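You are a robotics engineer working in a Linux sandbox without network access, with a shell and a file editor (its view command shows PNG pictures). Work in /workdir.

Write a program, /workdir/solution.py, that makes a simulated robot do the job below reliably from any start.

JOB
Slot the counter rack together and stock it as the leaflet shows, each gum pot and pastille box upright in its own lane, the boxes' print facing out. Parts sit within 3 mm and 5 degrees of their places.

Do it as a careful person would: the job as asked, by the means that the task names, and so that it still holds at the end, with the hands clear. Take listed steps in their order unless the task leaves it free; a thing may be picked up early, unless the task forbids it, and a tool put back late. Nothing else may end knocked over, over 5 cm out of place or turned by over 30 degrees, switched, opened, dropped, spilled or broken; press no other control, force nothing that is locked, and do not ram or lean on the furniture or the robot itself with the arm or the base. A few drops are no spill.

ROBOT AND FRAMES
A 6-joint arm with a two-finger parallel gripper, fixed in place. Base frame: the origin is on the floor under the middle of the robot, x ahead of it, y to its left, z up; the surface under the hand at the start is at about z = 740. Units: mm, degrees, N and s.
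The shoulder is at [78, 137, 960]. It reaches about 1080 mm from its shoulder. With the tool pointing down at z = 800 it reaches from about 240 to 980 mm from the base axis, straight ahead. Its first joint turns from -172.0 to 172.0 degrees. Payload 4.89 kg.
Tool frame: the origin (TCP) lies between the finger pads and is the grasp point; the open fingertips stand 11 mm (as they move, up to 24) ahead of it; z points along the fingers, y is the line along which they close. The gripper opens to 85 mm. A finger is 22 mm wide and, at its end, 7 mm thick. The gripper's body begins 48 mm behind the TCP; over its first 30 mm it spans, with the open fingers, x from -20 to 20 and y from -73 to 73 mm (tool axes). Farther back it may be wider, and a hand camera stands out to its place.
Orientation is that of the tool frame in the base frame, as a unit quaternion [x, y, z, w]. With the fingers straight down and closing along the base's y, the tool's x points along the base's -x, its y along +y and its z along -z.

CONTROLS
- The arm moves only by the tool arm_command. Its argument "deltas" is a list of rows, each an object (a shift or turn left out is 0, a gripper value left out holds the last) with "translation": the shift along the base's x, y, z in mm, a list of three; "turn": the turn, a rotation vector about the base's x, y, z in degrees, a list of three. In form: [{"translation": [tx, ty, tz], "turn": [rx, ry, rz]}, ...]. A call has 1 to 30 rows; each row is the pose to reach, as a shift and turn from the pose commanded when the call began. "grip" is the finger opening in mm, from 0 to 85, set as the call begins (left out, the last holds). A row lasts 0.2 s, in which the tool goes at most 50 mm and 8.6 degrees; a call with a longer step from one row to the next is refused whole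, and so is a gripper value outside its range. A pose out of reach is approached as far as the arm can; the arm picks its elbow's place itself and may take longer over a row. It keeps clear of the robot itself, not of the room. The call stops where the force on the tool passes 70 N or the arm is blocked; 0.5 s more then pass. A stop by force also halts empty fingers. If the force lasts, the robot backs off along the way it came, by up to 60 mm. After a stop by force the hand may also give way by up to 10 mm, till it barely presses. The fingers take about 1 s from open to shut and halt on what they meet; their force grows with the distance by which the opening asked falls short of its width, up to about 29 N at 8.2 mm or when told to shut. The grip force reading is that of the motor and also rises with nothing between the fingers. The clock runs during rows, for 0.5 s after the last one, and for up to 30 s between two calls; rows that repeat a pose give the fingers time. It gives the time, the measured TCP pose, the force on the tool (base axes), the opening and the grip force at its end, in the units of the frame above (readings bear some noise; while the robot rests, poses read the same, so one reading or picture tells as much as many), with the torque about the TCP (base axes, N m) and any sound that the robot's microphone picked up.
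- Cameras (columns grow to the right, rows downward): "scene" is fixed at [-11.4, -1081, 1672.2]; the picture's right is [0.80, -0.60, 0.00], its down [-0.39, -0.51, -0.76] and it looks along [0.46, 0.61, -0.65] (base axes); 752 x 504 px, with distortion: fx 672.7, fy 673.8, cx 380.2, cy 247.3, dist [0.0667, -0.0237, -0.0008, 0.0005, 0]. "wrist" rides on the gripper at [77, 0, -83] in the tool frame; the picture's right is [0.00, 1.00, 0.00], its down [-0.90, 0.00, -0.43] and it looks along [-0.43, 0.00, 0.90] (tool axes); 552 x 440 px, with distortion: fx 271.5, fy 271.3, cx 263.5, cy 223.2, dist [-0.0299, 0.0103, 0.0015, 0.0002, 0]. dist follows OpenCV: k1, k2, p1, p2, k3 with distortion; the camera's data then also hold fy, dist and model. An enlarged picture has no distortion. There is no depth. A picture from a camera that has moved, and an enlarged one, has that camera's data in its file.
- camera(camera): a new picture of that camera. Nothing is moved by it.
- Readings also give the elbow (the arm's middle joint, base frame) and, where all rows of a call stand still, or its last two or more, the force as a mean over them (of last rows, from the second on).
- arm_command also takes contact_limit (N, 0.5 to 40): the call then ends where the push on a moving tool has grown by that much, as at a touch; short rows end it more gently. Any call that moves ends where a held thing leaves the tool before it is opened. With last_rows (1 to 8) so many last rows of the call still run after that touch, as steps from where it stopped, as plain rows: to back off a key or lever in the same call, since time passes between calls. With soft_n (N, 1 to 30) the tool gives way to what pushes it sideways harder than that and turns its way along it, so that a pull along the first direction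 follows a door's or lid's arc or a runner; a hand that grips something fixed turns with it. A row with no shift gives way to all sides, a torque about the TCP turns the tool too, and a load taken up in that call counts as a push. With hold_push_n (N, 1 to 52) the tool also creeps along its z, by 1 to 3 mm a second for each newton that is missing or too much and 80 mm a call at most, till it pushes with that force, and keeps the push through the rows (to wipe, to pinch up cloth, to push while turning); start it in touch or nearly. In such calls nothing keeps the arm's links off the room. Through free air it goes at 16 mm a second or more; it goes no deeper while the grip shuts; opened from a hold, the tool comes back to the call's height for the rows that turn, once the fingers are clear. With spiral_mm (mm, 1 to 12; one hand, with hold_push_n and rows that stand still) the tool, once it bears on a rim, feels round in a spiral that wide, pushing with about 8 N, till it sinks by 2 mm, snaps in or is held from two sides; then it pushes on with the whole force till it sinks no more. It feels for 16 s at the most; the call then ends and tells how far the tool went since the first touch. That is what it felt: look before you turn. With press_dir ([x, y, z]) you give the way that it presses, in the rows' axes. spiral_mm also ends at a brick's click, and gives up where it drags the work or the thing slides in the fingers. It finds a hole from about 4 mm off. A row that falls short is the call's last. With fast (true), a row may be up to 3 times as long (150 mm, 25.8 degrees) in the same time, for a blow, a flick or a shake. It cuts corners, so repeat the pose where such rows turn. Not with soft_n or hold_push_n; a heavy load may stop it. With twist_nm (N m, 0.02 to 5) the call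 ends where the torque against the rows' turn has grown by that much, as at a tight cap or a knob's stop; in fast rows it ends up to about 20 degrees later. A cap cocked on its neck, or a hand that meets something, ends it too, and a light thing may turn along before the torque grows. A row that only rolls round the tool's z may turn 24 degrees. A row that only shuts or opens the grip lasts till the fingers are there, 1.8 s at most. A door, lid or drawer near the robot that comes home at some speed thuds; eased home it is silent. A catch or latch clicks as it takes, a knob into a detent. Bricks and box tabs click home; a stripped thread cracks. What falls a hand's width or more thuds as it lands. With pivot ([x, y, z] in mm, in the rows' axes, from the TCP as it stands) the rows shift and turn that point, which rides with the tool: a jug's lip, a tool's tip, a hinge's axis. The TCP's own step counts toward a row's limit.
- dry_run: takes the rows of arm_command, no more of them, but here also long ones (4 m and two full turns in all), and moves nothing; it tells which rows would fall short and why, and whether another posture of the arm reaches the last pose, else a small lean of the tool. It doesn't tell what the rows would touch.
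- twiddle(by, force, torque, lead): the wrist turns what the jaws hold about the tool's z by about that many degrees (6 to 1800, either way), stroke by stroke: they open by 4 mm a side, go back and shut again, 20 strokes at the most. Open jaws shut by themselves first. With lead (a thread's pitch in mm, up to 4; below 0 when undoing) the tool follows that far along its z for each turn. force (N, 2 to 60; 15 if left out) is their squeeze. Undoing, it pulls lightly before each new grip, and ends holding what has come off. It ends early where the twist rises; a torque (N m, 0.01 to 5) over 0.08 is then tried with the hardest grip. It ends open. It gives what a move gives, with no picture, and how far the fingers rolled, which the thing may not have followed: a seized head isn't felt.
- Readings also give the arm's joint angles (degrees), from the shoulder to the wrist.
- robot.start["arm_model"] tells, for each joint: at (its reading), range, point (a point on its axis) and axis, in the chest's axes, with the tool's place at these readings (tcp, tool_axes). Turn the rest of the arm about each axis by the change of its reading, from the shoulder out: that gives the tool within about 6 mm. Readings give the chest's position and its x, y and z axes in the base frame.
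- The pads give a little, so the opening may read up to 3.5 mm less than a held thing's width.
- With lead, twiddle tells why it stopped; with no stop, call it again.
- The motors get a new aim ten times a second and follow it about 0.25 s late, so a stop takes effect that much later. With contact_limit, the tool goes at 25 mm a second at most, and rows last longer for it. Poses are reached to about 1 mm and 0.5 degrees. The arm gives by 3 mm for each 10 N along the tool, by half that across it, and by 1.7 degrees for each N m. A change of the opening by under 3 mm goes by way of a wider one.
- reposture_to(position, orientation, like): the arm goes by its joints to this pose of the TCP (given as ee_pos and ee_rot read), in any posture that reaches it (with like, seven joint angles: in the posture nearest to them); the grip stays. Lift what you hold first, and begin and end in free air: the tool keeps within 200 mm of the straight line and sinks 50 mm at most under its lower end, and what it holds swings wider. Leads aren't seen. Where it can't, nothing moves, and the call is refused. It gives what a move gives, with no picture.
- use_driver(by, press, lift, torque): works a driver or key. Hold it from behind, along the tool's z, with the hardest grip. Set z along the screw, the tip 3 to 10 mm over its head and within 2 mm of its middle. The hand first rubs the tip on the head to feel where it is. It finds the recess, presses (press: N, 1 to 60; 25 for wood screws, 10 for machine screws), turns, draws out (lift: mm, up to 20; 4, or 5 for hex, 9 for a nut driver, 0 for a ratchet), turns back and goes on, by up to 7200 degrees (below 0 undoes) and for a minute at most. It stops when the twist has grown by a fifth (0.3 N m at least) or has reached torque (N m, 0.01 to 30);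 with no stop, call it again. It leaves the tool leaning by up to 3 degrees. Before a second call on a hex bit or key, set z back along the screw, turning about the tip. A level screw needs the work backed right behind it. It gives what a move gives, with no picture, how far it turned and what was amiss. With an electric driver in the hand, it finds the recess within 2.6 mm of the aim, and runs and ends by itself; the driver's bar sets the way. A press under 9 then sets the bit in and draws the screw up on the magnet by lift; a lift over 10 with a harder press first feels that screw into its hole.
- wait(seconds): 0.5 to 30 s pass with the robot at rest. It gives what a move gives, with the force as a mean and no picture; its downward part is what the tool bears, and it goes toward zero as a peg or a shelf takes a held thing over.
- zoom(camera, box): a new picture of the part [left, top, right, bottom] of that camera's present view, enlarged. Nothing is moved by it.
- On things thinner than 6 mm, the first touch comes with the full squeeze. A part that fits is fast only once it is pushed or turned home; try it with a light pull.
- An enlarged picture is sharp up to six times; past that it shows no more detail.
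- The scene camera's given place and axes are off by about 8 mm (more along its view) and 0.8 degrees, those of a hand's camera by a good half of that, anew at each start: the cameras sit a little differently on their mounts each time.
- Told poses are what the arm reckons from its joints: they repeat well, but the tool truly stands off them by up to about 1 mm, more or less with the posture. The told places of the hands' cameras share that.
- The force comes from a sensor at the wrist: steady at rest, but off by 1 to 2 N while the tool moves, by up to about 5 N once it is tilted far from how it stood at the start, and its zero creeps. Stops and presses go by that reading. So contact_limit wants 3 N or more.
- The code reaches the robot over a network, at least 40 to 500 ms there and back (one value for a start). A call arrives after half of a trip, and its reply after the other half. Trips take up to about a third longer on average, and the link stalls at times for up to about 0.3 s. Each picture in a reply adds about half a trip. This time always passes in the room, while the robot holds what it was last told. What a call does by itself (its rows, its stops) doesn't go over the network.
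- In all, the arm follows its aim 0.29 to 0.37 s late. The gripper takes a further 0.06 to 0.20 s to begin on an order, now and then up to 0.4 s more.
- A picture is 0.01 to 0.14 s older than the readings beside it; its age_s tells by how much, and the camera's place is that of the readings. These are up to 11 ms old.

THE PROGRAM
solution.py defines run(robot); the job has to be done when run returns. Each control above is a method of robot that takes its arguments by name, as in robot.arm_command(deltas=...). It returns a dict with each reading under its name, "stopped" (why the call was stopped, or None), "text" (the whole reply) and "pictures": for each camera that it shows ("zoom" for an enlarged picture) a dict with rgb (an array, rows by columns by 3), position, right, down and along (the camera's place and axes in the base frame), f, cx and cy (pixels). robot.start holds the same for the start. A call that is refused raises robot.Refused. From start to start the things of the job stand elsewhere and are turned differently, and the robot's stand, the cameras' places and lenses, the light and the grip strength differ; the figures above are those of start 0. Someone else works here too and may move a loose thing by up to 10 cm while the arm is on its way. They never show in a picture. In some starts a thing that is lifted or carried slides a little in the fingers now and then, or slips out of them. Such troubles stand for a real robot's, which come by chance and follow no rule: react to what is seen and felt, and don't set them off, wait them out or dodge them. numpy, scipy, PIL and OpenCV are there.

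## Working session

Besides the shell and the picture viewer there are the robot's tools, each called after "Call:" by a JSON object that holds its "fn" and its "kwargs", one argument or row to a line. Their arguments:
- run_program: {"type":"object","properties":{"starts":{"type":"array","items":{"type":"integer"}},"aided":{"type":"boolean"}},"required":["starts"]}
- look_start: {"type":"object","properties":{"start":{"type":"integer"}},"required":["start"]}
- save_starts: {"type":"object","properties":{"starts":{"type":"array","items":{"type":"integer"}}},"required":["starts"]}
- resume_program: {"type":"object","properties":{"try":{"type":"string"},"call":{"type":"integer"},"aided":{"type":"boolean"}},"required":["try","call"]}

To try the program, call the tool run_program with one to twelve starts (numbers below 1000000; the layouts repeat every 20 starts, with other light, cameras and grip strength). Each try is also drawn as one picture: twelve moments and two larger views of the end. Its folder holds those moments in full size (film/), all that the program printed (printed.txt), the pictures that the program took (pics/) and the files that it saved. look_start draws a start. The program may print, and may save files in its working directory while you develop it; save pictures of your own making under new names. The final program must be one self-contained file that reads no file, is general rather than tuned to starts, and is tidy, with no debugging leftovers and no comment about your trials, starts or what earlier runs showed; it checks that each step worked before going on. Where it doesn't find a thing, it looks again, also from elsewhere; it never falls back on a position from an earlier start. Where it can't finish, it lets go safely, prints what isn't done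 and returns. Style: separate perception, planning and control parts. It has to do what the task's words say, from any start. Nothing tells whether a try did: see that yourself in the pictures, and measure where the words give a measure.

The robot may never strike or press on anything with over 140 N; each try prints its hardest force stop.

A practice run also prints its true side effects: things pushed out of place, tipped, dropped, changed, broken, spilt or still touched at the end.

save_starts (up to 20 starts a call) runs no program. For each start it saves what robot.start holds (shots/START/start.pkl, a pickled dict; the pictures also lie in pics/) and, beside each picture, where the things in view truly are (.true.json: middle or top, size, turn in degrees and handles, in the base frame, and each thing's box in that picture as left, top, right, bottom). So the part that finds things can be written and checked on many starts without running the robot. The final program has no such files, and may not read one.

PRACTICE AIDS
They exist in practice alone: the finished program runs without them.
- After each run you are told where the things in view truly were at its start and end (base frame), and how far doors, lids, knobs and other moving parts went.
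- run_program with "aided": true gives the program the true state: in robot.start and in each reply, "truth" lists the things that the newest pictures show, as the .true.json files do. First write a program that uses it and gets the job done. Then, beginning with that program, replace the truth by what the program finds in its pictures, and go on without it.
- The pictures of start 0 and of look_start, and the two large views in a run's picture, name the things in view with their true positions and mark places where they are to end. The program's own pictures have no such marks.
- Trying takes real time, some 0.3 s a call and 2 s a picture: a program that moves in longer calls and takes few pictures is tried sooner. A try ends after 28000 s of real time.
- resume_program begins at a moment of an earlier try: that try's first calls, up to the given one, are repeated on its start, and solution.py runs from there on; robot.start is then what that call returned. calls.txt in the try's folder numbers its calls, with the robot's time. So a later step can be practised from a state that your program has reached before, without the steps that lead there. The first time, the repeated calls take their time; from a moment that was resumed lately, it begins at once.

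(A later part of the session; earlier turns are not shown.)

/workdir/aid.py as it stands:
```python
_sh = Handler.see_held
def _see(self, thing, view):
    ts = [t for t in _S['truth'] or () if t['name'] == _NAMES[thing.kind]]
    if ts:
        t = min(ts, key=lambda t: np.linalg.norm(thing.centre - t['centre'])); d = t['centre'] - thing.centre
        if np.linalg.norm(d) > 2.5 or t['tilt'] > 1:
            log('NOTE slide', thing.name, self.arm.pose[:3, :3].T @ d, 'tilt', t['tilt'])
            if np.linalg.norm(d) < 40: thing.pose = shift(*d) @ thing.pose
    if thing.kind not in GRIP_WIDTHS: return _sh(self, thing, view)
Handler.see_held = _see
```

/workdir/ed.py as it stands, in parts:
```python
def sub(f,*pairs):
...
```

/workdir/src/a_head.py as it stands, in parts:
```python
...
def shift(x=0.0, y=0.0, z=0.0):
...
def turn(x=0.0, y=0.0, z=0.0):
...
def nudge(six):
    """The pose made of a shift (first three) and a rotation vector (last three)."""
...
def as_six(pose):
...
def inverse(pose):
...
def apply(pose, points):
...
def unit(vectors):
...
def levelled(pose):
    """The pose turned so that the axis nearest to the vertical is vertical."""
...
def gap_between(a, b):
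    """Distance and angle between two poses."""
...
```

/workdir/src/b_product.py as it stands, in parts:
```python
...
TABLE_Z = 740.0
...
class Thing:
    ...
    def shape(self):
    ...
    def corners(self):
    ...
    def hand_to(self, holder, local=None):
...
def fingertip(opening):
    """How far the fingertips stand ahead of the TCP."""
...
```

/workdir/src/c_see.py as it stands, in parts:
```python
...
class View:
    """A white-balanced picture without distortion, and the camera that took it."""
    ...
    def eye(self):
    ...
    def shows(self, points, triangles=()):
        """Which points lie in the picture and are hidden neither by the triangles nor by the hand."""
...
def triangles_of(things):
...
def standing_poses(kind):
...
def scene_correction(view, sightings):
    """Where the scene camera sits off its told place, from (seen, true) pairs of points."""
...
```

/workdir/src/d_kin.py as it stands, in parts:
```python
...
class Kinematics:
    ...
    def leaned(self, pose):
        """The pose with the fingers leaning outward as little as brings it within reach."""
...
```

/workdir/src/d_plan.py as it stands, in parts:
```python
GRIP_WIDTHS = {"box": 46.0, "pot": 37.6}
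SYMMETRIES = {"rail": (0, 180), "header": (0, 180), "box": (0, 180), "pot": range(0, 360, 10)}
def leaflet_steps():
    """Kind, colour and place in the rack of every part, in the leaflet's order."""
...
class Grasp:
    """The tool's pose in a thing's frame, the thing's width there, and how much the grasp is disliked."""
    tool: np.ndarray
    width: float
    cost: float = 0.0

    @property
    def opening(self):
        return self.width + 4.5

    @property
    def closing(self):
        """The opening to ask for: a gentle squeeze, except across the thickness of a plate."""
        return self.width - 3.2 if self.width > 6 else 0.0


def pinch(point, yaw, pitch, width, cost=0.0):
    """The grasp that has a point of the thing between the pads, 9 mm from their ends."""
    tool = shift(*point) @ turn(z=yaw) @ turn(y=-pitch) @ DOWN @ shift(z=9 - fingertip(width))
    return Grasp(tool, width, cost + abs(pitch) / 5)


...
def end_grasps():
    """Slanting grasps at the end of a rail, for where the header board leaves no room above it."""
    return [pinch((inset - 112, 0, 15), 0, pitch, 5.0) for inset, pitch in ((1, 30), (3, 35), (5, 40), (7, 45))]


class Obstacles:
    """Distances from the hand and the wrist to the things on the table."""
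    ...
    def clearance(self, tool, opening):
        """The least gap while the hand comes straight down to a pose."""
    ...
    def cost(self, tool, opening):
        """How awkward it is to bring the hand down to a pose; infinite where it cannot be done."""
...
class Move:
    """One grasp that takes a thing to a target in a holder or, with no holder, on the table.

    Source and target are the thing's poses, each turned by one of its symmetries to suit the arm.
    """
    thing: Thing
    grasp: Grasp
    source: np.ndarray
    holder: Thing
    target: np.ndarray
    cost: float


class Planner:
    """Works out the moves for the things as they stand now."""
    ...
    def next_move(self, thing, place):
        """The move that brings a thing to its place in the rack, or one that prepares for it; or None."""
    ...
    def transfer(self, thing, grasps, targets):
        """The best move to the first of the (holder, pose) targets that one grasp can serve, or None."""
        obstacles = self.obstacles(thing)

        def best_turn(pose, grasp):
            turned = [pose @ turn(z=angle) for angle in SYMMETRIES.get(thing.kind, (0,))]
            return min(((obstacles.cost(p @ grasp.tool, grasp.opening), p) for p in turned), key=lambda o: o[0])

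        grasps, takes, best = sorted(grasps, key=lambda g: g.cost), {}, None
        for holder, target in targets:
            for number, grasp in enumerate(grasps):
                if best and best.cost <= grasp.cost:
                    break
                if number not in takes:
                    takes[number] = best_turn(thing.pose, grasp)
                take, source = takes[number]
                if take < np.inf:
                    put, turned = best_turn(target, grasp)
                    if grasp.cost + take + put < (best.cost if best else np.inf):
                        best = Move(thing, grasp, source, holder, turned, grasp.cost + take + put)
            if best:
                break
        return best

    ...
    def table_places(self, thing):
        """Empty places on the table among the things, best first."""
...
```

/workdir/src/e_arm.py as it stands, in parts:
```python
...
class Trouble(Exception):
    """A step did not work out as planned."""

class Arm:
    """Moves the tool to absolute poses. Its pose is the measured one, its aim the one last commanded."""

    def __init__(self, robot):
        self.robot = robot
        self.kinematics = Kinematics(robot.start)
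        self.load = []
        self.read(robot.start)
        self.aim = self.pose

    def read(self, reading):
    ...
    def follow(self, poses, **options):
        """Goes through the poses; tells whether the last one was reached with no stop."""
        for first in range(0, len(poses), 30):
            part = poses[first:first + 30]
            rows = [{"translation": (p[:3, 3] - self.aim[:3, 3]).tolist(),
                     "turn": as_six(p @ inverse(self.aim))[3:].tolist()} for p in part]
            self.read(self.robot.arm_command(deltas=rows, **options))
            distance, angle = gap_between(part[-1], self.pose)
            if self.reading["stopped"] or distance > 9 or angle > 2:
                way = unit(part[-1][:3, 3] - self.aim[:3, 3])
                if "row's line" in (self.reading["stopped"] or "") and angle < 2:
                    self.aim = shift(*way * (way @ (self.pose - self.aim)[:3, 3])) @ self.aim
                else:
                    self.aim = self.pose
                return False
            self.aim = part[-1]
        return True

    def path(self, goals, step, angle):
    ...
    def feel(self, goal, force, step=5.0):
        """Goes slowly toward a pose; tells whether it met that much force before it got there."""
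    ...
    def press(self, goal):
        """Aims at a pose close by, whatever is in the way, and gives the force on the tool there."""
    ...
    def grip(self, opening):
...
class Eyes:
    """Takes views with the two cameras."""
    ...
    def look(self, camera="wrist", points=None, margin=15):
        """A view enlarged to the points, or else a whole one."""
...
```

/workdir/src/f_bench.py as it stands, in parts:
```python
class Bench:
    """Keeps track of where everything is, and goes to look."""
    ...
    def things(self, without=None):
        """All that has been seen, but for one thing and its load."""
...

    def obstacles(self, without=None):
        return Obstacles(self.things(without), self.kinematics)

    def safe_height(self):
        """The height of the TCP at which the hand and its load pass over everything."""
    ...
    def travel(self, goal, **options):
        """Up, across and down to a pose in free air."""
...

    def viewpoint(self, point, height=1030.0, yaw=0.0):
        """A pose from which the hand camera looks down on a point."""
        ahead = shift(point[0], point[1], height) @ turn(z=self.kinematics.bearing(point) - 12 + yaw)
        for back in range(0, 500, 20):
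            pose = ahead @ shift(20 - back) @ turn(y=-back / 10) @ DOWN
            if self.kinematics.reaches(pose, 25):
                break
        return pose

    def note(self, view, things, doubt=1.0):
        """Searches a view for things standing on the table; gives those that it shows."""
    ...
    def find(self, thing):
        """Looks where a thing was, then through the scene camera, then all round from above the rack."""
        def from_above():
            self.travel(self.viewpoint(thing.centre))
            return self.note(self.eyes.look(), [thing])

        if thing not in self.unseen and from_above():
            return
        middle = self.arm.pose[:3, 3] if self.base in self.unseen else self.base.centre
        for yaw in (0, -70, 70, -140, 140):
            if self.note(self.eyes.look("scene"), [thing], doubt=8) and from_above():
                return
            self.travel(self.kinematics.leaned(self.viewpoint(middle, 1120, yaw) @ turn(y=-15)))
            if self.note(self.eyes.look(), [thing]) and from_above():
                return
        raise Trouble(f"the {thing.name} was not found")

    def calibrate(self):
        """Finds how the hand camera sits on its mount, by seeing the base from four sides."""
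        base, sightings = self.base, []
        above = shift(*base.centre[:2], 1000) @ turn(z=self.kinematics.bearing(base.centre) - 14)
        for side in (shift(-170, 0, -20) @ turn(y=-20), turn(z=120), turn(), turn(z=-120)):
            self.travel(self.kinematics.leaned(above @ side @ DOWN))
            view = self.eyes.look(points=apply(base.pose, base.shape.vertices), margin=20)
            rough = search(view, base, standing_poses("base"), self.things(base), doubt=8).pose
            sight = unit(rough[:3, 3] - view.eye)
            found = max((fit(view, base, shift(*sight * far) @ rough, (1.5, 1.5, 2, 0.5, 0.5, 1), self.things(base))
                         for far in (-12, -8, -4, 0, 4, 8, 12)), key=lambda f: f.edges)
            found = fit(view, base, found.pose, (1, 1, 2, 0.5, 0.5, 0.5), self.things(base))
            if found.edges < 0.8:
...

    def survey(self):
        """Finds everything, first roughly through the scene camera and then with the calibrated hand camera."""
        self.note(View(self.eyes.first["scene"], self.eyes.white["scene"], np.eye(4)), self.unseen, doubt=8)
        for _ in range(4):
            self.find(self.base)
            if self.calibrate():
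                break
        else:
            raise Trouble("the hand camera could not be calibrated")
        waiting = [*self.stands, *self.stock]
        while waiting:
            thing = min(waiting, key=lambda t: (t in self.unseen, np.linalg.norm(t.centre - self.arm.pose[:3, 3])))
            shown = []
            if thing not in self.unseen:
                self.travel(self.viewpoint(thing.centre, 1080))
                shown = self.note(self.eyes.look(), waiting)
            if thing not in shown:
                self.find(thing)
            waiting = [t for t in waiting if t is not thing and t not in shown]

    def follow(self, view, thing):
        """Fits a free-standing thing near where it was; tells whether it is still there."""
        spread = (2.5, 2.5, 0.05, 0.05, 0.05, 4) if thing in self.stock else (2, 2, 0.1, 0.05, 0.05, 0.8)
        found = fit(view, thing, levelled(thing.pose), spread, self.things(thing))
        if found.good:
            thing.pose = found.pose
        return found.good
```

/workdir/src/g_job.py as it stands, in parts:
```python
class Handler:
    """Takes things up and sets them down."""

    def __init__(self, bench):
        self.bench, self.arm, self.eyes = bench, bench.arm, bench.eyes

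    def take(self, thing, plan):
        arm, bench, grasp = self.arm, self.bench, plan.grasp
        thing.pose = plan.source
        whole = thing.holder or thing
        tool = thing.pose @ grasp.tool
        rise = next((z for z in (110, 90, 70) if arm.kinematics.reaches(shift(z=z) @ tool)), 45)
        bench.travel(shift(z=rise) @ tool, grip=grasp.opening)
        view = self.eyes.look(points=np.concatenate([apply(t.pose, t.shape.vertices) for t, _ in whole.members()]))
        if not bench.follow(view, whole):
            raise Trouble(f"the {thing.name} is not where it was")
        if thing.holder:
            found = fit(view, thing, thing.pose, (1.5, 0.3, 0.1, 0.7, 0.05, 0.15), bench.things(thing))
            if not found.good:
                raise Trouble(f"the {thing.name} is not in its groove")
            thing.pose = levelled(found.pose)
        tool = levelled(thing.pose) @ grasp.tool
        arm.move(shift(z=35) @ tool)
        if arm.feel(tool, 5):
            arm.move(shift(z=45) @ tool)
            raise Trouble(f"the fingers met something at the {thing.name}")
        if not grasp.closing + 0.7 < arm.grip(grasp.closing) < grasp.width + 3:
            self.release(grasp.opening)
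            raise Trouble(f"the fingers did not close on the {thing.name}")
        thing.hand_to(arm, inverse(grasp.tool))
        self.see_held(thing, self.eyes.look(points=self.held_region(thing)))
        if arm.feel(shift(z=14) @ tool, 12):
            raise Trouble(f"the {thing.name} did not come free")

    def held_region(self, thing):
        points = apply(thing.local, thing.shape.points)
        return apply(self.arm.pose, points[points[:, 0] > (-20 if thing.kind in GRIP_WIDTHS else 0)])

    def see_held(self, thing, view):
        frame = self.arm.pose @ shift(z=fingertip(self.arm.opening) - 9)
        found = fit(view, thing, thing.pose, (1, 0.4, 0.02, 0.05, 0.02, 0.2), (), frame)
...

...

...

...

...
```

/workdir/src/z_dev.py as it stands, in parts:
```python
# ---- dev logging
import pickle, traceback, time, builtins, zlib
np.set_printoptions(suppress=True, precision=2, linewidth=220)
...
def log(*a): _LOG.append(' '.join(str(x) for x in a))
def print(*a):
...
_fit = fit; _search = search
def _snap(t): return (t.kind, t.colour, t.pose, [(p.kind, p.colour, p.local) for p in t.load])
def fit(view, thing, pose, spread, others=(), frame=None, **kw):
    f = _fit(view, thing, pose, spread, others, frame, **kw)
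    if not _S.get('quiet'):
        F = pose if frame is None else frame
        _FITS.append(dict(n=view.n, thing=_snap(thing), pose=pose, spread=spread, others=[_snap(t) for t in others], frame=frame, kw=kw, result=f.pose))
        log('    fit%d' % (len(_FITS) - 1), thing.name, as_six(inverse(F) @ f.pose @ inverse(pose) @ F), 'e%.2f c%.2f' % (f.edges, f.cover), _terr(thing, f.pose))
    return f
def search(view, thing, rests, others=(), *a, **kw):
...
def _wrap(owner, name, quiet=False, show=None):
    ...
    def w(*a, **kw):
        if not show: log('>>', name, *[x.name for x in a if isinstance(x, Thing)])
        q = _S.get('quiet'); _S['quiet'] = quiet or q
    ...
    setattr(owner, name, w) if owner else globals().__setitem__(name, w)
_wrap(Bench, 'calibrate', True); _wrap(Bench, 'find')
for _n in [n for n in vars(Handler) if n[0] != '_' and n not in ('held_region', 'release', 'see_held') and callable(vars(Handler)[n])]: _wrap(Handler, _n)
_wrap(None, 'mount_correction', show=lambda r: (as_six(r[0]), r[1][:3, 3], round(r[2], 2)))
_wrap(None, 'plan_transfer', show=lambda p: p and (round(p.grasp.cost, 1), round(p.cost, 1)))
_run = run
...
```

```bash
cd /workdir && python3 - <<'E'
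from ed import sub
sub('src/d_plan.py','''    """One grasp that takes a thing to a target in a holder or, with no holder, on the table.

    Source and target are the thing's poses, each turned by one of its symmetries to suit the arm.
    """
    thing: Thing
    grasp: Grasp
    source: np.ndarray
    holder: Thing
    target: np.ndarray
    cost: float
''','''    """One grasp that takes a thing to a place in a holder or, with no holder, on the table.

    The thing's poses at the source and at the place are each turned by one of its symmetries to suit the arm.
    """
    thing: Thing
    grasp: Grasp
    source: np.ndarray
    holder: Thing
    place: np.ndarray
    cost: float = 0.0

    @property
    def target(self):
        return self.holder.pose @ self.place if self.holder else self.place
''','''                        best = Move(thing, grasp, source, holder, turned, grasp.cost + take + put)
''','''                        place = inverse(holder.pose) @ turned if holder else turned
                        best = Move(thing, grasp, source, holder, place, grasp.cost + take + put)
''','''    @property
    def closing(self):''','''    @property
    def least(self):
        """The opening below which nothing is between the fingers."""
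        return self.width - 2.5

    @property
    def closing(self):''')
sub('src/e_arm.py','''        self.load = []
''','''        self.load, self.grasp = [], None
''','''            if self.reading["stopped"] or distance > 9 or angle > 2:
                way = unit(part[-1][:3, 3] - self.aim[:3, 3])
                if "row's line" in (self.reading["stopped"] or "") and angle < 2:
                    self.aim = shift(*way * (way @ (self.pose - self.aim)[:3, 3])) @ self.aim
                else:
                    self.aim = self.pose
                return False
            self.aim = part[-1]
        return True
''','''            stop = self.reading["stopped"] or ""
            reached = not stop and distance < 9 and angle < 2
            if "row's line" in stop and angle < 2:
                way = unit(part[-1][:3, 3] - self.aim[:3, 3])
                self.aim = shift(*way * (way @ (self.pose - self.aim)[:3, 3])) @ self.aim
            else:
                self.aim = part[-1] if reached else self.pose
            if self.load and ("left the tool" in stop or self.opening < self.grasp.least):
                raise Dropped(f"the {self.load[0].name} slipped out of the fingers")
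            if not reached:
                return False
        return True
''','''class Arm:''','''class Dropped(Trouble):
    """The load has left the fingers."""


class Arm:''')
s=open('src/f_bench.py').read()
s=s[:s.index('    def survey(self):')]+'''    def survey(self):
        """Finds everything, first roughly through the scene camera and then with the calibrated hand camera."""
        scene = View(self.eyes.first["scene"], self.eyes.white["scene"], np.eye(4))
        rough = {thing: thing.centre for thing in self.note(scene, self.unseen, doubt=8)}
        if not any(self.find(self.base) and self.calibrate() for _ in range(4)):
            raise Trouble("the rack's base was not found")
        waiting = [*self.stands, *self.stock]
        while waiting:
            thing = min(waiting, key=lambda t: (t in self.unseen, np.linalg.norm(t.centre - self.arm.pose[:3, 3])))
            shown = []
            if thing not in self.unseen:
                self.travel(self.viewpoint(thing.centre, 1080))
                shown = self.note(self.eyes.look(), waiting)
            if thing not in shown:
                self.find(thing)
            waiting = [t for t in waiting if t is not thing and t not in shown]
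        if rough:
            self.eyes.correction["scene"] = scene_correction(scene, [(seen, t.centre) for t, seen in rough.items()])

    def follow(self, view, thing):
        """The best fit of a free-standing thing near where it was."""
        pose, others = levelled(thing.pose), self.things(thing)
        frame = shift(*thing.centre)
        if thing in self.parts:
            return fit([view], thing, pose, (2.5, 2.5, 0.01, 0.01, 0.01, 4), others, frame)
        close = fit([view], thing, pose, (0.6, 0.6, 0.1, 0.05, 0.05, 0.2), others, frame)
        if close.edges > 0.85:
            return close
        wide = fit([view], thing, pose, (2.5, 2.5, 0.1, 0.05, 0.05, 1), others, frame)
        return wide if wide.edges > close.edges + 0.08 else close

    def refine(self, view, thing):
        found = self.follow(view, thing)
        if not found.good:
            self.lose(thing)
            raise Trouble(f"the {thing.name} is not where it was")
        thing.pose = found.pose

    def refresh(self):
        """Checks the things below the hand, and finds those that were moved; tells whether there were any."""
        view, moved = self.eyes.look(), []
        for thing in [t for t in self.things() if not t.holder]:
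            if view.shows(apply(thing.pose, thing.shape.points[::5]), triangles_of(self.things(thing))).mean() < 0.7:
                continue
            found = self.follow(view, thing)
            if found.score < 0.6:
                elsewhere = search(view, thing, standing_poses(thing.kind), self.things(thing))
                if not found.good or elsewhere.score > found.score + 0.1:
                    moved.append(thing)
                    continue
            thing.pose = found.pose
        for thing in moved:
            self.lose(thing)
        for thing in moved:
            self.find(thing)
        return bool(moved)

    def misplaced(self, parts):
        """Looks at the rack from above; gives those of the parts that do not sit in their places."""
        self.travel(self.viewpoint(apply(self.base.pose, (0, -30, 0)), 1010), grip=85.0)
        view = self.eyes.look(points=self.base.corners)
        self.refine(view, self.base)
        wrong = []
        for part in parts:
            spread = (2.5, 2.5, 0.05, 0.05, 0.05, 3) if part in self.stock else (1.2, 1, 2, 0.5, 0.5, 0.3)
            found = fit([view], part, part.pose, spread, self.things(part))
            distance, angle = gap_between(part.pose, found.pose)
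            if not found.good or distance > 3 or (angle > 4 and part.kind != "pot"):
                wrong.append(part)
        return wrong


'''
s=s.replace("fit(view, base,","fit([view], base,")
s=s.replace('''    def obstacles(self, without=None):
        return Obstacles(self.things(without), self.kinematics)
''','''    def planner(self):
        return Planner(self.things(), self.kinematics)

    def lose(self, thing):
        if thing not in self.unseen:
            self.unseen.append(thing)
''')
s=s.replace('''        """Looks where a thing was, then through the scene camera, then all round from above the rack."""
''','''        """Looks where a thing was, through the scene camera, and all round; tells whether it was found."""
''').replace('''        if thing not in self.unseen and from_above():
            return
''','''        self.lose(thing)
        if thing.pose[2, 3] and from_above():
            return True
''').replace('''from_above():
                return
''','''from_above():
                return True
''').replace('''        raise Trouble(f"the {thing.name} was not found")
''','''        self.lose(thing)
        return False
''')
s=s.replace('''    def viewpoint(self''','''    def hover(self, pose, **options):
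        """Goes to the safe height above a pose."""
        self.travel(self.kinematics.leaned(shift(z=max(self.safe_height() - pose[2, 3], 100)) @ pose), **options)

    def viewpoint(self''')
open('src/f_bench.py','w').write(s)
open('src/g_job.py','w').write('''class Handler:
    """Takes things up and sets them down."""

    def __init__(self, bench):
        self.bench, self.arm, self.eyes = bench, bench.arm, bench.eyes

    def carry_out(self, move):
        """Does a move. If that fails, the thing is put back, so the hand always ends empty."""
        thing, back = move.thing, None
        try:
            try:
                back = self.take(move)
                self.lift(thing)
                self.put(move)
            except Trouble as trouble:
                if self.arm.load and not isinstance(trouble, Dropped):
                    self.put_back(back)
                raise
        except Dropped:
            thing.hand_to(None)
            self.bench.lose(thing)
            raise

    def take(self, move):
        """Looks at the thing and grips it; gives the move that would put it back."""
        arm, bench, thing, grasp = self.arm, self.bench, move.thing, move.grasp
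        thing.pose = move.source
        obstacles = bench.planner().obstacles(thing)
        opening = next((w for w in (grasp.opening + 8, grasp.opening + 4)
                        if w < 85 and obstacles.clearance(thing.pose @ grasp.tool, w) > 3), grasp.opening)
        bench.hover(thing.pose @ grasp.tool, grip=opening)
        if bench.refresh():
            raise Trouble("things were moved")
        whole = thing.holder or thing
        view = self.eyes.look(points=whole.corners)
        bench.refine(view, whole)
        if thing.holder:
            found = fit([view], thing, thing.pose, (1.5, 0.3, 0.1, 0.7, 0.05, 0.15), bench.things(thing))
            if not found.good:
                raise Trouble(f"the {thing.name} is not in its groove")
            thing.pose = found.pose
        thing.pose = levelled(thing.pose)
        back = Move(thing, grasp, thing.pose, thing.holder, thing.local)
        tool = thing.pose @ grasp.tool
        arm.move(shift(z=35) @ tool)
        if arm.feel(tool, 5):
            arm.move(shift(z=45) @ tool)
            raise Trouble(f"the fingers met something at the {thing.name}")
        if not grasp.least < arm.grip(grasp.closing) < grasp.width + 3:
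            self.release(opening)
            raise Trouble(f"the fingers did not close on the {thing.name}")
        thing.hand_to(arm, inverse(grasp.tool))
        arm.grasp = grasp
        return back

    def lift(self, thing):
        if self.arm.feel(shift(z=14) @ self.arm.aim, 12):
            raise Trouble(f"the {thing.name} did not come free")

    def release(self, opening):
        self.arm.grip(opening)
        self.arm.move(shift(z=45) @ self.arm.aim, step=20)

    def look_close(self, thing, holder):
        """Sees where the holder stands, and whether a plate has slid in the fingers."""
        arm, bench = self.arm, self.bench
        views = [self.eyes.look(points=apply(arm.pose, [(110, -70, 70), (110, 70, 70), (-30, 0, 0)]))]
        found = bench.follow(views[0], holder)
        if found.good:
            holder.pose = found.pose
        if thing in bench.stock:
            return
        scene = self.eyes.look("scene", np.r_[thing.corners, holder.corners], 5)
        found = fit([scene], holder, holder.pose, (1.5, 1.5, 0.05, 0.02, 0.02, 0.02), bench.things(holder))
        if found.good:
            scene.pose = holder.pose @ inverse(found.pose) @ scene.pose
            views.append(scene)
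        frame = thing.pose @ shift(*apply(inverse(thing.local), (0, 0, fingertip(arm.opening) - 9)))
        lengthwise = 2.5 if thing.kind in UPRIGHTS else 0.03
        found = fit(views, thing, thing.pose, (lengthwise, 0.3, 8, 0.05, 2.5, 0.2), bench.things(thing), frame)
        if found.good:
            slide = as_six(inverse(frame) @ found.pose @ inverse(thing.pose) @ frame)
            slide *= np.abs(slide) > (1.5, 1, 2, 1, 1.2, 1)
            thing.pose = frame @ nudge(slide) @ inverse(frame) @ thing.pose
        found = fit(views[:1], thing, thing.pose, (min(lengthwise, 1), 0.4, 0.02, 0.05, 0.02, 0.2), (), frame)
        if found.good:
            thing.pose = found.pose

    def tool_for(self, pose):
        """The tool's pose that puts the load at a pose."""
        return pose @ inverse(self.arm.load[0].local)

    def put(self, move):
        arm, bench, thing = self.arm, self.bench, move.thing
        if move.grasp.at_end:
            self.lay_in(move)
        else:
            for _ in range(3):
                bench.hover(self.tool_for(move.target))
                if not bench.refresh():
                    break
                blocked = bench.planner().obstacles(thing).cost(self.tool_for(move.target), move.grasp.opening) == np.inf
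                if blocked or move.holder in bench.unseen:
                    raise Trouble("things were moved")
            self.insert(move)
        thing.hand_to(move.holder)
        thing.local = move.place
        self.release(move.grasp.opening)

    def insert(self, move):
        """Lowers the load into its place and presses it home."""
        arm, bench, thing = self.arm, self.bench, move.thing
        in_rack = move.holder is bench.base
        rise = {"header": 66, "pot": 56}.get(thing.kind, 44) if in_rack else 18
        lead = 6 if in_rack and thing.kind in UPRIGHTS else 0
        bench.travel(self.tool_for(shift(z=rise + 22) @ move.target @ shift(-lead)))
        if move.holder:
            self.look_close(thing, move.holder)
        target = move.target
        free = arm.press(self.tool_for(shift(z=rise) @ target @ shift(-lead)))
        if lead:
            # An upright enters the high tier's slot ahead of its place, and is then slid to the slot's back end.
            target = self.sink(move, shift(z=15) @ target @ shift(-lead), free, 0) @ shift(lead)
            push = (arm.press(self.tool_for(target)) - free) * (1, 1, 0)
            target = shift(*push / 4) @ shift(z=-15) @ target
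        self.sink(move, target, free, 5)
        if thing not in bench.stock:
            seated = arm.aim
            arm.press(shift(z=-3) @ seated)
            arm.press(seated)

    def sink(self, move, target, free, beyond):
        """Lowers the load to a pose, giving way to the chamfers that it meets; gives the pose as shifted."""
        arm, thing = self.arm, move.thing
        stock = thing in self.bench.stock

        def arrived():
            return (arm.aim - self.tool_for(target))[2, 3] < (18 if stock else 5)

        sidesteps = iter([1.8, -3.6, 5.4, -7.2])
        for attempt in range(9):
            if not arm.feel(self.tool_for(shift(z=-beyond) @ target), 4, step=1.6) or arrived():
                return target
            touch = arm.aim
            sideways = (arm.press(shift(z=-2.5) @ touch) - free) * (1, 1, 0)
            on_chamfer = np.linalg.norm(sideways) > 1.1
            give = 1.2 * unit(sideways) if on_chamfer else np.zeros(3)
            if not on_chamfer and attempt:
                give = next(sidesteps, 0) * target[:3, 1]
            target = shift(*give) @ target
            arm.press(shift(*give) @ shift(z=3) @ touch)
            if attempt in (0, 3) and move.holder and not on_chamfer:
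                self.look_close(thing, move.holder)
        raise Trouble(f"the {thing.name} did not go in")

    def lay_in(self, move):
        """Lays a rail held by its end into a groove close by: the near end first, which then guides the rest."""
        half = move.holder.shape.high[0]
        level, raised = (self.tool_for(move.target @ shift(-half) @ turn(y=-slope) @ shift(half)) for slope in (0, 3))
        self.arm.move(shift(z=15) @ raised, step=15)
        self.arm.feel(shift(z=4) @ raised, 4)
        self.arm.feel(shift(z=0.5) @ level, 4)

    def put_back(self, move):
        """Returns the load to where it was taken or, failing that, lowers it onto an empty part of the table."""
        arm, bench, thing = self.arm, self.bench, move.thing
        try:
            self.put(move)
        except Dropped:
            raise
        except Trouble:
            if arm.load:
                for _, spot in bench.planner().table_places(thing)[:1]:
                    bench.hover(shift(*(spot[:3, 3] - thing.centre)) @ arm.aim)
                arm.feel(shift(z=TABLE_Z - 3 - thing.corners[:, 2].min()) @ arm.aim, 4)
                thing.hand_to(None)
                bench.lose(thing)
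                self.release(move.grasp.opening)


# ================================================================ job

def install(bench, handler, thing, place):
    """Brings one part to its place in the rack and sees that it sits there."""
    problem = Trouble(f"the {thing.name} does not sit in its place")
    for _ in range(10):
        try:
            for needed in (bench.base, thing.holder or thing):
                if needed in bench.unseen and not bench.find(needed):
                    raise Trouble(f"the {needed.name} was not found")
            move = bench.planner().next_move(thing, place)
            if not move:
                problem = Trouble(f"there is no way to grip the {thing.name}")
                break
            handler.carry_out(move)
            if move.holder is bench.base:
                if bench.misplaced([thing]):
                    print("NOTE misplaced", thing.name)
                return
        except Trouble as trouble:
            problem = trouble
    raise problem


def run(robot):
    arm = Arm(robot)
    bench = Bench(arm, Eyes(robot, arm))
    handler = Handler(bench)
    bench.survey()
    for kind, colour, place in leaflet_steps():
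        thing = next(t for t in bench.parts if (t.kind, t.colour) == (kind, colour) and t.holder is not bench.base)
        install(bench, handler, thing, place)
    print([t.name for t in bench.misplaced(bench.parts)])
''')
sub('src/d_plan.py','''    cost: float = 0.0

    @property
    def opening''','''    cost: float = 0.0
    at_end: bool = False

    @property
    def opening''','''def pinch(point, yaw, pitch, width, cost=0.0):''','''def pinch(point, yaw, pitch, width, at_end=False):''',
'Grasp(tool, width, cost + abs(pitch) / 5)','Grasp(tool, width, abs(pitch) / 5, at_end)',
'0, pitch, 5.0) for inset','0, pitch, 5.0, True) for inset',
'GRIP_WIDTHS = {','UPRIGHTS = ("divider", "side panel")\nGRIP_WIDTHS = {')
sub('src/z_dev.py','''def fit(view, thing, pose, spread, others=(), frame=None, **kw):
    f = _fit(view, thing, pose, spread, others, frame, **kw)''','''def fit(views, thing, pose, spread, others=(), frame=None, **kw):
    f = _fit(views, thing, pose, spread, others, frame, **kw); view = views[0]''',
"dict(n=view.n, thing=_snap(thing), pose=pose, spread","dict(n=view.n, ns=[v.n for v in views], thing=_snap(thing), pose=pose, spread",
"log('    fit%d' % (len(_FITS) - 1), thing.name","log('    fit%d' % (len(_FITS) - 1), sys._getframe(1).f_code.co_name, thing.name",
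"import pickle,","import sys, pickle,",
"_wrap(Bench, 'find')","_wrap(Bench, 'find'); _wrap(Bench, 'misplaced'); _wrap(Bench, 'refresh', show=lambda r: r and 'NOTE moved')",
"('held_region', 'release', 'see_held')","('tool_for', 'release', 'carry_out', 'lift')",
"_wrap(None, 'plan_transfer', show=lambda p: p and (round(p.grasp.cost, 1), round(p.cost, 1)))","_wrap(Planner, 'next_move', show=lambda p: p and (p.thing.name, p.holder and p.holder.name, round(p.grasp.cost, 1), round(p.cost, 1)))",
"log('>>', name, *[x.name for x in a if isinstance(x, Thing)])","log('>>', name, *[x.thing.name if isinstance(x, Move) else x.name for x in a if isinstance(x, (Thing, Move))][:1])")
open('aid.py','w').write('''_install = install
def install(bench, handler, thing, place):
    _co = handler.carry_out
    class Skip(Exception): pass
    def co(move):
        try: _co(move)
        except Dropped:
            t = move.thing; print('NOTE dropped', t.name, t.centre); bench.eyes.look(); bench.eyes.look('scene')
            bench.travel(bench.viewpoint(t.centre, 1080), grip=85.0); bench.eyes.look(); bench.eyes.look('scene')
            bench.parts.remove(t); bench.unseen.remove(t); raise Skip()
    handler.carry_out = co
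    try: _install(bench, handler, thing, place)
    except Skip: pass
    finally: handler.carry_out = _co
_sink = Handler.sink
def sink(self, move, target, free, beyond):
    r = _sink(self, move, target, free, beyond)
    if beyond: log('PRINT short', (self.arm.aim - self.tool_for(r))[2, 3], (r - target)[:2, 3])
    return r
Handler.sink = sink
''')
E
./build.sh aid.py && python3 t4.py | head -3
```

```text
0 2s d0/4 d0/4 s0/2 s0/2 r0/1 r30/9>R r0/1 h0/1 b0/1 b0/2 b0/2 p0/2 p0/1 p0/3
1 2s d0/4 d0/3 s0/2 s0/2 r0/0 r30/6>R r0/0 h0/0 b0/1 b0/2 b0/2 p0/2 p0/1 p0/3
2 2s d0/4 d0/4 s0/2 s0/2 r0/1 r30/6>R r0/1 h0/1 b0/1 b0/2 b0/2 p0/2 p10/1 p20/5
```

Call:
{"fn": "run_program", "kwargs": {
  "starts": [10,2],
  "aided": true
}}

```text
start 10: the program ran to its end; ended at 618 s after 294 calls; force stops 0; side effects: none; picture: runs/016_start10/film.png
truly, at the start (base frame, mm): rack base middle [826.0, -311.0, 761.0], turned -164.0 degrees; side panel middle [648.0, -29.0, 795.0], turned -4.0 degrees; lane divider middle [642.0, -105.0, 778.0], turned -4.0 degrees; lane divider middle [645.0, -67.0, 778.0], turned -4.0 degrees; side panel middle [640.0, -143.0, 795.0], turned -4.0 degrees; price rail middle [717.0, -473.0, 762.0], turned 2.0 degrees; price rail middle [718.0, -511.0, 762.0], turned 2.0 degrees; header board middle [719.0, -549.0, 813.0], turned 2.0 degrees; gum pot middle [911.0, -504.0, 775.0], turned 109.0 degrees; gum pot middle [825.0, -719.0, 775.0], turned -125.0 degrees; gum pot middle [542.0, -538.0, 775.0], turned 69.0 degrees; pastille box middle [906.0, 55.0, 780.0], turned -109.0 degrees; pastille box middle [914.0, -138.0, 780.0], turned -90.0 degrees; pastille box middle [750.0, 6.0, 780.0], turned -91.0 degrees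; grooved stand middle [644.0, -86.0, 749.0], turned -94.0 degrees; grooved stand middle [718.0, -511.0, 749.0], turned -88.0 degrees
truly, at the end (base frame, mm): rack base middle [826.0, -311.0, 761.0], turned -164.0 degrees; side panel middle [732.0, -338.0, 795.0], turned -74.0 degrees; lane divider middle [857.0, -302.0, 779.0], turned -74.0 degrees; lane divider middle [794.0, -320.0, 778.0], turned -74.0 degrees; side panel middle [919.0, -284.0, 795.0], turned -74.0 degrees; price rail middle [826.0, -312.0, 797.0], turned 16.0 degrees; price rail middle [811.0, -260.0, 772.0], turned 16.0 degrees; header board middle [841.0, -362.0, 848.0], turned 16.0 degrees; gum pot middle [880.0, -265.0, 793.0], turned 101.0 degrees; gum pot middle [818.0, -284.0, 793.0], turned -149.0 degrees; gum pot middle [755.0, -302.0, 793.0], turned 33.0 degrees; pastille box middle [896.0, -320.0, 823.0], turned -164.0 degrees; pastille box middle [833.0, -337.0, 823.0], turned -164.0 degrees; pastille box middle [771.0, -355.0, 823.0], turned -164.0 degrees; leaflet middle [1114.0, -200.0, 873.0], turned -90.0 degrees; grooved stand middle [718.0, -511.0, 749.0], turned -89.0 degrees
#186 NOTE misplaced teal header
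#294 ['white divider', 'white divider', 'teal header']

start 2: the program ran to its end; ended at 646 s after 289 calls; force stops 0; side effects: none; picture: runs/016_start2/film.png
truly, at the start (base frame, mm): rack base middle [637.0, -206.0, 761.0], turned 20.0 degrees; side panel middle [584.0, 114.0, 795.0], turned 20.0 degrees; lane divider middle [610.0, 43.0, 778.0], turned 20.0 degrees; lane divider middle [597.0, 79.0, 778.0], turned 20.0 degrees; side panel middle [624.0, 7.0, 795.0], turned 20.0 degrees; price rail middle [562.0, -384.0, 762.0], turned -3.0 degrees; price rail middle [560.0, -422.0, 762.0], turned -3.0 degrees; header board middle [558.0, -460.0, 813.0], turned -3.0 degrees; gum pot middle [677.0, -765.0, 775.0], turned 30.0 degrees; gum pot middle [693.0, -653.0, 775.0], turned -104.0 degrees; gum pot middle [606.0, -525.0, 775.0], turned 8.0 degrees; pastille box middle [864.0, 34.0, 780.0], turned -51.0 degrees; pastille box middle [710.0, 235.0, 780.0], turned -172.0 degrees; pastille box middle [844.0, -212.0, 780.0], turned 87.0 degrees; grooved stand middle [604.0, 61.0, 749.0], turned -70.0 degrees
truly, at the end (base frame, mm): rack base middle [637.0, -206.0, 761.0], turned 20.0 degrees; side panel middle [728.0, -172.0, 795.0], turned 110.0 degrees; lane divider middle [607.0, -217.0, 778.0], turned 110.0 degrees; lane divider middle [667.0, -195.0, 778.0], turned 110.0 degrees; side panel middle [545.0, -240.0, 795.0], turned 110.0 degrees; price rail middle [636.0, -205.0, 797.0], turned 20.0 degrees; price rail middle [656.0, -256.0, 772.0], turned 20.0 degrees; header board middle [618.0, -156.0, 848.0], turned 20.0 degrees; gum pot middle [696.0, -811.0, 760.0], turned 14.0 degrees; gum pot middle [647.0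, -233.0, 793.0], turned 45.0 degrees; gum pot middle [708.0, -211.0, 793.0], turned 153.0 degrees; pastille box middle [566.0, -203.0, 823.0], turned -160.0 degrees; pastille box middle [628.0, -181.0, 823.0], turned 20.0 degrees; pastille box middle [689.0, -159.0, 823.0], turned 20.0 degrees; grooved stand middle [560.0, -424.0, 749.0], turned -93.0 degrees; leaflet middle [1004.0, -271.0, 873.0], turned -94.0 degrees
#282 NOTE dropped pink pot [ 653.71 -643.91  973.09]
#289 ['teal header']
```

```bash
cd /workdir; python3 sum.py 016; grep -h "misplaced" runs/016*/log.txt | grep fit | sed 's/  */ /g' | cut -c1-150 | head -56; grep -n -A6 "^#281" runs/016_start2/log.txt | cut -c1-220
```

```text
===== runs/016_start10 cpu 73.58768653
#28 look_close white divider |  fit40 look_close brown base [ 2.46 -1.87 -0.02 -0. -0.01 0.02] e0.92 c0.96 true-est [-3. 1.6 -0.3] yaw -0.2 tilt 0/0.0
#50 look_close white divider |  fit55 look_close brown base [ 2.62 -2.18 -0.01 0. 0.02 0.03] e0.90 c0.94 true-est [-3.1 1.7 -0.5] yaw -0.1 tilt 0/0.0
#62 take teal side panel |  fit62 follow pink pot [-0.71 0.28 0. -0. -0. -0. ] e0.82 c0.86 true-est [ 3.2 0.6 -0.3] yaw 19.0 tilt 0/0.0
#72 look_close teal side panel |  fit74 look_close brown base [ 2.35 -1.92 -0.04 -0.01 0. 0.01] e0.87 c0.93 true-est [-3. 1.8 -0.7] yaw -0.3 tilt 0/0.1
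#94 look_close teal side panel |  fit88 look_close brown base [ 2.68 -2.54 0. -0.01 0.02 0.06] e0.81 c0.94 true-est [-3.1 1.9 -0.6] yaw -0.1 tilt 0/0.0
#94 look_close teal side panel |  fit89 look_close teal side panel [ 0.92 0.18 -2.2 0.05 0.35 -0.1 ] e0.80 c0.82 true-est [-1. -0.2 2.4] yaw 0.0 tilt 0/0.5
#94 look_close teal side panel |  fit90 look_close teal side panel [ 0.38 0.14 0. 0.01 0. -0.21] e0.92 c0.82 true-est [-0.4 -0.2 2.4] yaw 0.1 tilt 0/0.2
#116 look_close yellow rail |  fit111 look_close brown base [ 2.32 -1.92 -0.03 0. -0.01 0.05] e0.78 c0.92 true-est [-3. 1.9 -0.6] yaw -0.1 tilt 0/0.0
short 0.7 0.4 -0.0 -1.9 0.2 0.1 0.7 0.1 -0.4 0.0 -0.3 0.2 -0.6 -0.3
===== runs/016_start2 cpu 74.589559865
#28 look_close white divider |  fit37 look_close brown base [-3.76 -3.23 -0.01 -0.07 -0.08 0.08] e0.86 c0.96 true-est [ 4.1 3.4 -0.1] yaw -0.2 tilt 0/0.1
#53 look_close white divider |  fit51 look_close brown base [-3.74 -3.92 -0.02 -0.09 -0.07 0.09] e0.81 c0.95 true-est [ 4.1 3.9 -0.1] yaw -0.2 tilt 0/0.1
#75 look_close teal side panel |  fit66 look_close brown base [-4.07 -4.31 -0. -0.08 -0.07 0.08] e0.77 c0.96 true-est [ 4.5 4.4 -0.7] yaw -0.1 tilt 0/0.1
#97 look_close teal side panel |  fit78 look_close brown base [-3.85 -4.39 -0.02 -0.09 -0.07 0.1 ] e0.81 c0.95 true-est [ 4.4 4.5 -0.6] yaw -0.2 tilt 0/0.1
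#122 look_close yellow rail |  fit95 look_close brown base [-4.21 -4.18 -0.04 -0.06 -0.04 0.11] e0.73 c0.85 true-est [ 4.6 4.4 -1. ] yaw -0.3 tilt 0/0.1
#132 take yellow rail |  fit101 follow brown base [-1.98 -1.32 -0.32 0.03 0.16 0.08] e0.81 c0.89 true-est [ 2.7 0.7 -0.6] yaw -0.3 tilt 0/0.2
#132 take yellow rail |  fit102 follow brown base [-2.22 -1.52 -0.24 0.03 0.18 0.11] e0.81 c0.89 true-est [ 3. 0.8 -0.7] yaw -0.3 tilt 0/0.2
#132 take yellow rail |  fit104 follow purple box [-2.8 -0.8 -0. -0. -0. 0.73] e0.93 c0.87 true-est [ 2.1 -2.3 0. ] yaw -0.5 tilt 0/0.0
short 1.1 1.5 -0.1 -0.1 0.1 -0.8 -0.0 6.5 0.3 -0.7 0.6 -0.4
 fit44 misplaced white divider [-0.04 -0.17 1.41 -0.03 -0.56 -0.28] e0.76 c0.86 true-est [-0.4 -0.2 -1.7] yaw 0.2 tilt 0/0.6
 fit59 misplaced white divider [-0. -0.02 1.61 0.03 0.31 0.1 ] e0.98 c0.95 true-est [ 0.5 -0.5 -2.1] yaw -0.2 tilt 0/0.3
 fit79 misplaced teal side panel [ 0.2 -0.03 0.51 0.09 -0.33 -0.27] e0.68 c0.94 true-est [-0.6 0.2 -0.7] yaw 0.2 tilt 0/0.3
 fit93 misplaced teal side panel [ 0.27 0.39 0.76 0.16 -0.34 -0.04] e0.70 c0.53 true-est [ 0.6 -0.3 -0.8] yaw -0.0 tilt 0/0.4
 fit116 misplaced yellow rail [-0.26 0.97 0.65 0.35 -0.06 0.17] e0.84 c0.73 true-est [ 0.5 -0. -0.5] yaw -0.2 tilt 0/0.1
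 fit149 misplaced yellow rail [ 0.08 -0.13 1.04 -0.1 0.26 -0.17] e1.00 c0.97 true-est [ 0.3 -0. -0.9] yaw 0.1 tilt 0/0.4
 fit167 misplaced teal header [ 0.21 -0.1 -0.36 0.12 -0.03 -0.01] e0.66 c0.33 true-est [ 0.9 -0.2 0.4] yaw -0.1 tilt 0/0.2
 fit182 misplaced purple box [-0.23 -0.62 0. 0. -0. 0.01] e0.72 c0.63 true-est [-0.4 0.6 -0.3] yaw -0.0 tilt 0/0.1
 fit195 misplaced red box [-0.18 -0.19 0.01 0. 0. -0.62] e0.69 c0.71 true-est [-0.2 -0.1 -0.3] yaw 0.6 tilt 0/0.1
 fit205 misplaced orange box [-0.09 0.53 0.01 -0.01 0.01 0.03] e0.94 c0.85 true-est [-0.7 0.3 -0.3] yaw -0.0 tilt 0/0.1
 fit219 misplaced blue pot [ 0.24 -0.08 -0. -0. -0. 0.03] e0.76 c0.92 true-est [-0.5 0.1 -0.5] yaw 36.9 tilt 0/0.1
 fit226 misplaced green pot [-0.48 0.01 0.01 -0.01 0.01 -0.05] e0.80 c0.92 true-est [ 0.5 0.6 -0.6] yaw 15.0 tilt 0/0.1
 fit237 misplaced pink pot [-0.26 0.36 0.01 0. -0. -0.47] e0.63 c0.77 true-est [-0.6 0.6 -0.7] yaw -34.6 tilt 0/0.1
 fit240 misplaced white divider [-1.52 -0.1 -0.16 0.06 -0.13 -0.01] e0.57 c0.18 true-est [1.8 0.8 0.3] yaw -0.0 tilt 0/0.1
 fit241 misplaced white divider [-1.03 -0.16 -0.9 -0.01 -0.33 0.01] e0.48 c0.29 true-est [1.3 0.3 0.1] yaw -0.0 tilt 0/0.2
 fit242 misplaced teal side panel [-0.07 0.55 -1.82 -0.08 -0.35 -0.02] e0.58 c0.48 true-est [ 0.4 -0.4 1.5] yaw -0.0 tilt 0/0.3
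 fit243 misplaced teal side panel [ 0.09 -0.06 0.34 -0.08 -0.17 0.05] e0.74 c0.52 true-est [ 0.3 0.6 -0.7] yaw -0.1 tilt 0/0.1
 fit244 misplaced yellow rail [-0.14 1.46 0.39 -0.55 0.15 -0.01] e0.87 c0.72 true-est [ 0.7 0.2 -0.7] yaw -0.0 tilt 0/0.5
 fit245 misplaced yellow rail [ 0.09 0.01 0.83 -0.12 0.22 -0.03] e1.00 c0.95 true-est [ 0.4 -0.2 -1.2] yaw -0.0 tilt 0/0.2
 fit246 misplaced teal header [ 0.29 -0.22 -0.82 0.2 -0.08 0.08] e0.81 c0.28 true-est [1. 0.1 0.6] yaw -0.1 tilt 0/0.3
 fit247 misplaced purple box [-0.35 -0.57 0. 0. -0. 0.02] e0.76 c0.68 true-est [-0.5 0.4 -0.3] yaw -0.1 tilt 0/0.1
 fit248 misplaced red box [-0.13 -0.18 0.01 0. 0. -0.75] e0.70 c0.69 true-est [-0.3 -0.2 -0.3] yaw 0.7 tilt 0/0.1
 fit249 misplaced orange box [-0.09 0.56 0.01 -0.01 0.01 -0.03] e0.96 c0.83 true-est [-0.6 0.1 -0.3] yaw -0.0 tilt 0/0.1
 fit250 misplaced blue pot [ 0.26 0.01 -0. -0. -0. 0.08] e0.71 c0.91 true-est [-0.5 0. -0.6] yaw 36.9 tilt 0/0.1
 fit251 misplaced green pot [-0.51 0.01 0.01 -0.01 0.01 -0.16] e0.80 c0.91 true-est [ 0.4 0.6 -0.6] yaw 15.1 tilt 0/0.1
 fit252 misplaced pink pot [ 0.02 0.31 0.01 0. -0. 0.33] e0.57 c0.77 true-est [-0.8 0.7 -0.6] yaw -35.4 tilt 0/0.1
 fit41 misplaced white divider [ 0.58 -0.29 1.34 -0.21 -0.17 -0.08] e0.95 c1.00 true-est [ 1. 0.4 -1.6] yaw -0.1 tilt 0/0.1
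 fit55 misplaced white divider [-0.31 0.03 1.35 -0.12 -0.09 0.21] e0.86 c0.93 true-est [ 0.2 -0.6 -1.5] yaw -0.3 tilt 0/0.1
 fit70 misplaced teal side panel [-0.18 -0.01 0.5 -0.11 -0.04 -0.07] e0.68 c0.53 true-est [ 0.2 0.4 -1. ] yaw -0.1 tilt 0/0.2
 fit83 misplaced teal side panel [ 0.34 0.38 0.89 -0.13 -0.19 0.09] e0.83 c0.94 true-est [ 0.3 -0.4 -1.1] yaw -0.4 tilt 0/0.1
 fit100 misplaced yellow rail [-0.08 0.99 0.55 -0.04 -0.32 -0.07] e1.00 c0.93 true-est [ 0.1 -0.5 -1. ] yaw -0.1 tilt 0/0.4
 fit128 misplaced yellow rail [ 0.16 0.34 -0.92 0.12 -0.23 0.02] e0.88 c0.64 true-est [-1.4 -0.9 0.5] yaw -0.3 tilt 0/0.3
 fit149 misplaced teal header [ 0.71 -0.61 0.63 0.27 0.04 -0.05] e0.50 c0.37 true-est [-0.6 -0.7 -0.8] yaw -0.2 tilt 0/0.1
 fit161 misplaced purple box [-0.41 -0.81 0.02 -0. 0.01 0.6 ] e0.82 c0.86 true-est [ 0.9 0.6 -0.4] yaw -0.8 tilt 0/0.3
 fit171 misplaced red box [ 0.35 -0.24 0. 0. 0. 0.23] e0.80 c1.00 true-est [ 0.4 0.3 -0.4] yaw -0.4 tilt 0/0.3
 fit183 misplaced orange box [-0.35 0.58 0. 0. -0. -0.13] e1.00 c0.97 true-est [ 0.2 0.3 -0.4] yaw -0.1 tilt 0/0.3
 fit195 misplaced blue pot [-0.56 -0.08 0. -0. 0. 0.09] e0.62 c0.75 true-est [ 0.3 -0.4 -0.4] yaw -27.2 tilt 0/0.3
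 fit206 misplaced green pot [-1. -0.42 0. 0.01 -0. -0.08] e0.69 c0.87 true-est [ 1.3 -0.1 -0.2] yaw -44.9 tilt 0/0.2
 fit211 misplaced white divider [ 1.08 -0.1 1.07 0.03 -0.09 0.05] e0.69 c0.66 true-est [ 0.5 -0.9 -1.5] yaw -0.2 tilt 0/0.2
 fit212 misplaced white divider [ 0.99 -0.02 0.57 0.13 0.09 -0.13] e0.84 c0.55 true-est [ 0.4 0.2 -1.1] yaw -0.0 tilt 0/0.0
 fit213 misplaced teal side panel [ 0.89 0.48 0.02 0.34 -0.81 -0.07] e0.67 c0.42 true-est [ 1.1 -0.1 0.2] yaw -0.1 tilt 0/0.9
 fit214 misplaced teal side panel [ 0.89 -0.85 -1.6 0. -0.68 0.06] e0.68 c0.64 true-est [1.8 0.7 1.4] yaw -0.2 tilt 0/0.8
 fit215 misplaced yellow rail [ 0.09 0.68 0.93 -0.02 -0.27 0.07] e1.00 c0.88 true-est [ 0.1 -0.5 -0.9] yaw -0.2 tilt 0/0.2
 fit216 misplaced yellow rail [ 0.06 -0.77 -0.13 0.23 -0.31 0.1 ] e0.70 c0.63 true-est [-1. -0.2 0.3] yaw -0.3 tilt 0/0.2
 fit217 misplaced teal header [ 0.26 -1.3 -0.24 0.24 -0.1 0.07] e0.69 c0.29 true-est [-0.1 -0.5 0.2] yaw -0.2 tilt 0/0.1
 fit218 misplaced purple box [-0.16 -0.27 0.01 -0.01 -0. 0.67] e0.77 c0.78 true-est [ 0.7 0.5 -0.2] yaw -0.8 tilt 0/0.2
 fit219 misplaced red box [ 0.46 0.34 0.01 0. -0. 0.23] e0.98 c0.95 true-est [ 0.2 0.3 -0. ] yaw -0.4 tilt 0/0.2
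 fit220 misplaced orange box [-0.39 1.03 0.01 0. -0. -0.05] e1.00 c0.97 true-est [0.3 0.3 0.1] yaw -0.1 tilt 0/0.2
 fit221 misplaced blue pot [-0.17 0.08 0.01 -0. 0. 0.52] e0.62 c0.73 true-est [ 0.5 -0.4 -0.3] yaw -27.7 tilt 0/0.2
 fit222 misplaced green pot [-0.73 -0.29 0. 0.01 -0. -0.11] e0.70 c0.88 true-est [ 1.4 -0.1 -0.2] yaw 45.0 tilt 0/0.2
615:#281 arm 5 {'cont': 12} t 635.0 [674.5, -761.5, 828.0] F [-0.9, -0.4, -0.9] w 38.9 15.1 j6 3.0 
616->> put pink pot
617-#282 arm 30  t 638.7 [652.7, -639.8, 1011.9] F [-0.7, 0.2, 0.9] w 34.7 0.0 j6 -23.4 heard: thud; stopped in row 15: the held thing left the tool
618-PRINT TROUBLE put the pink pot slipped out of the fingers
619-PRINT NOTE dropped pink pot [ 653.71 -643.91  973.09]
620-#283 zoom wrist [0, 0, 552, 440]
621-#284 zoom scene [0, 0, 752, 504]
```

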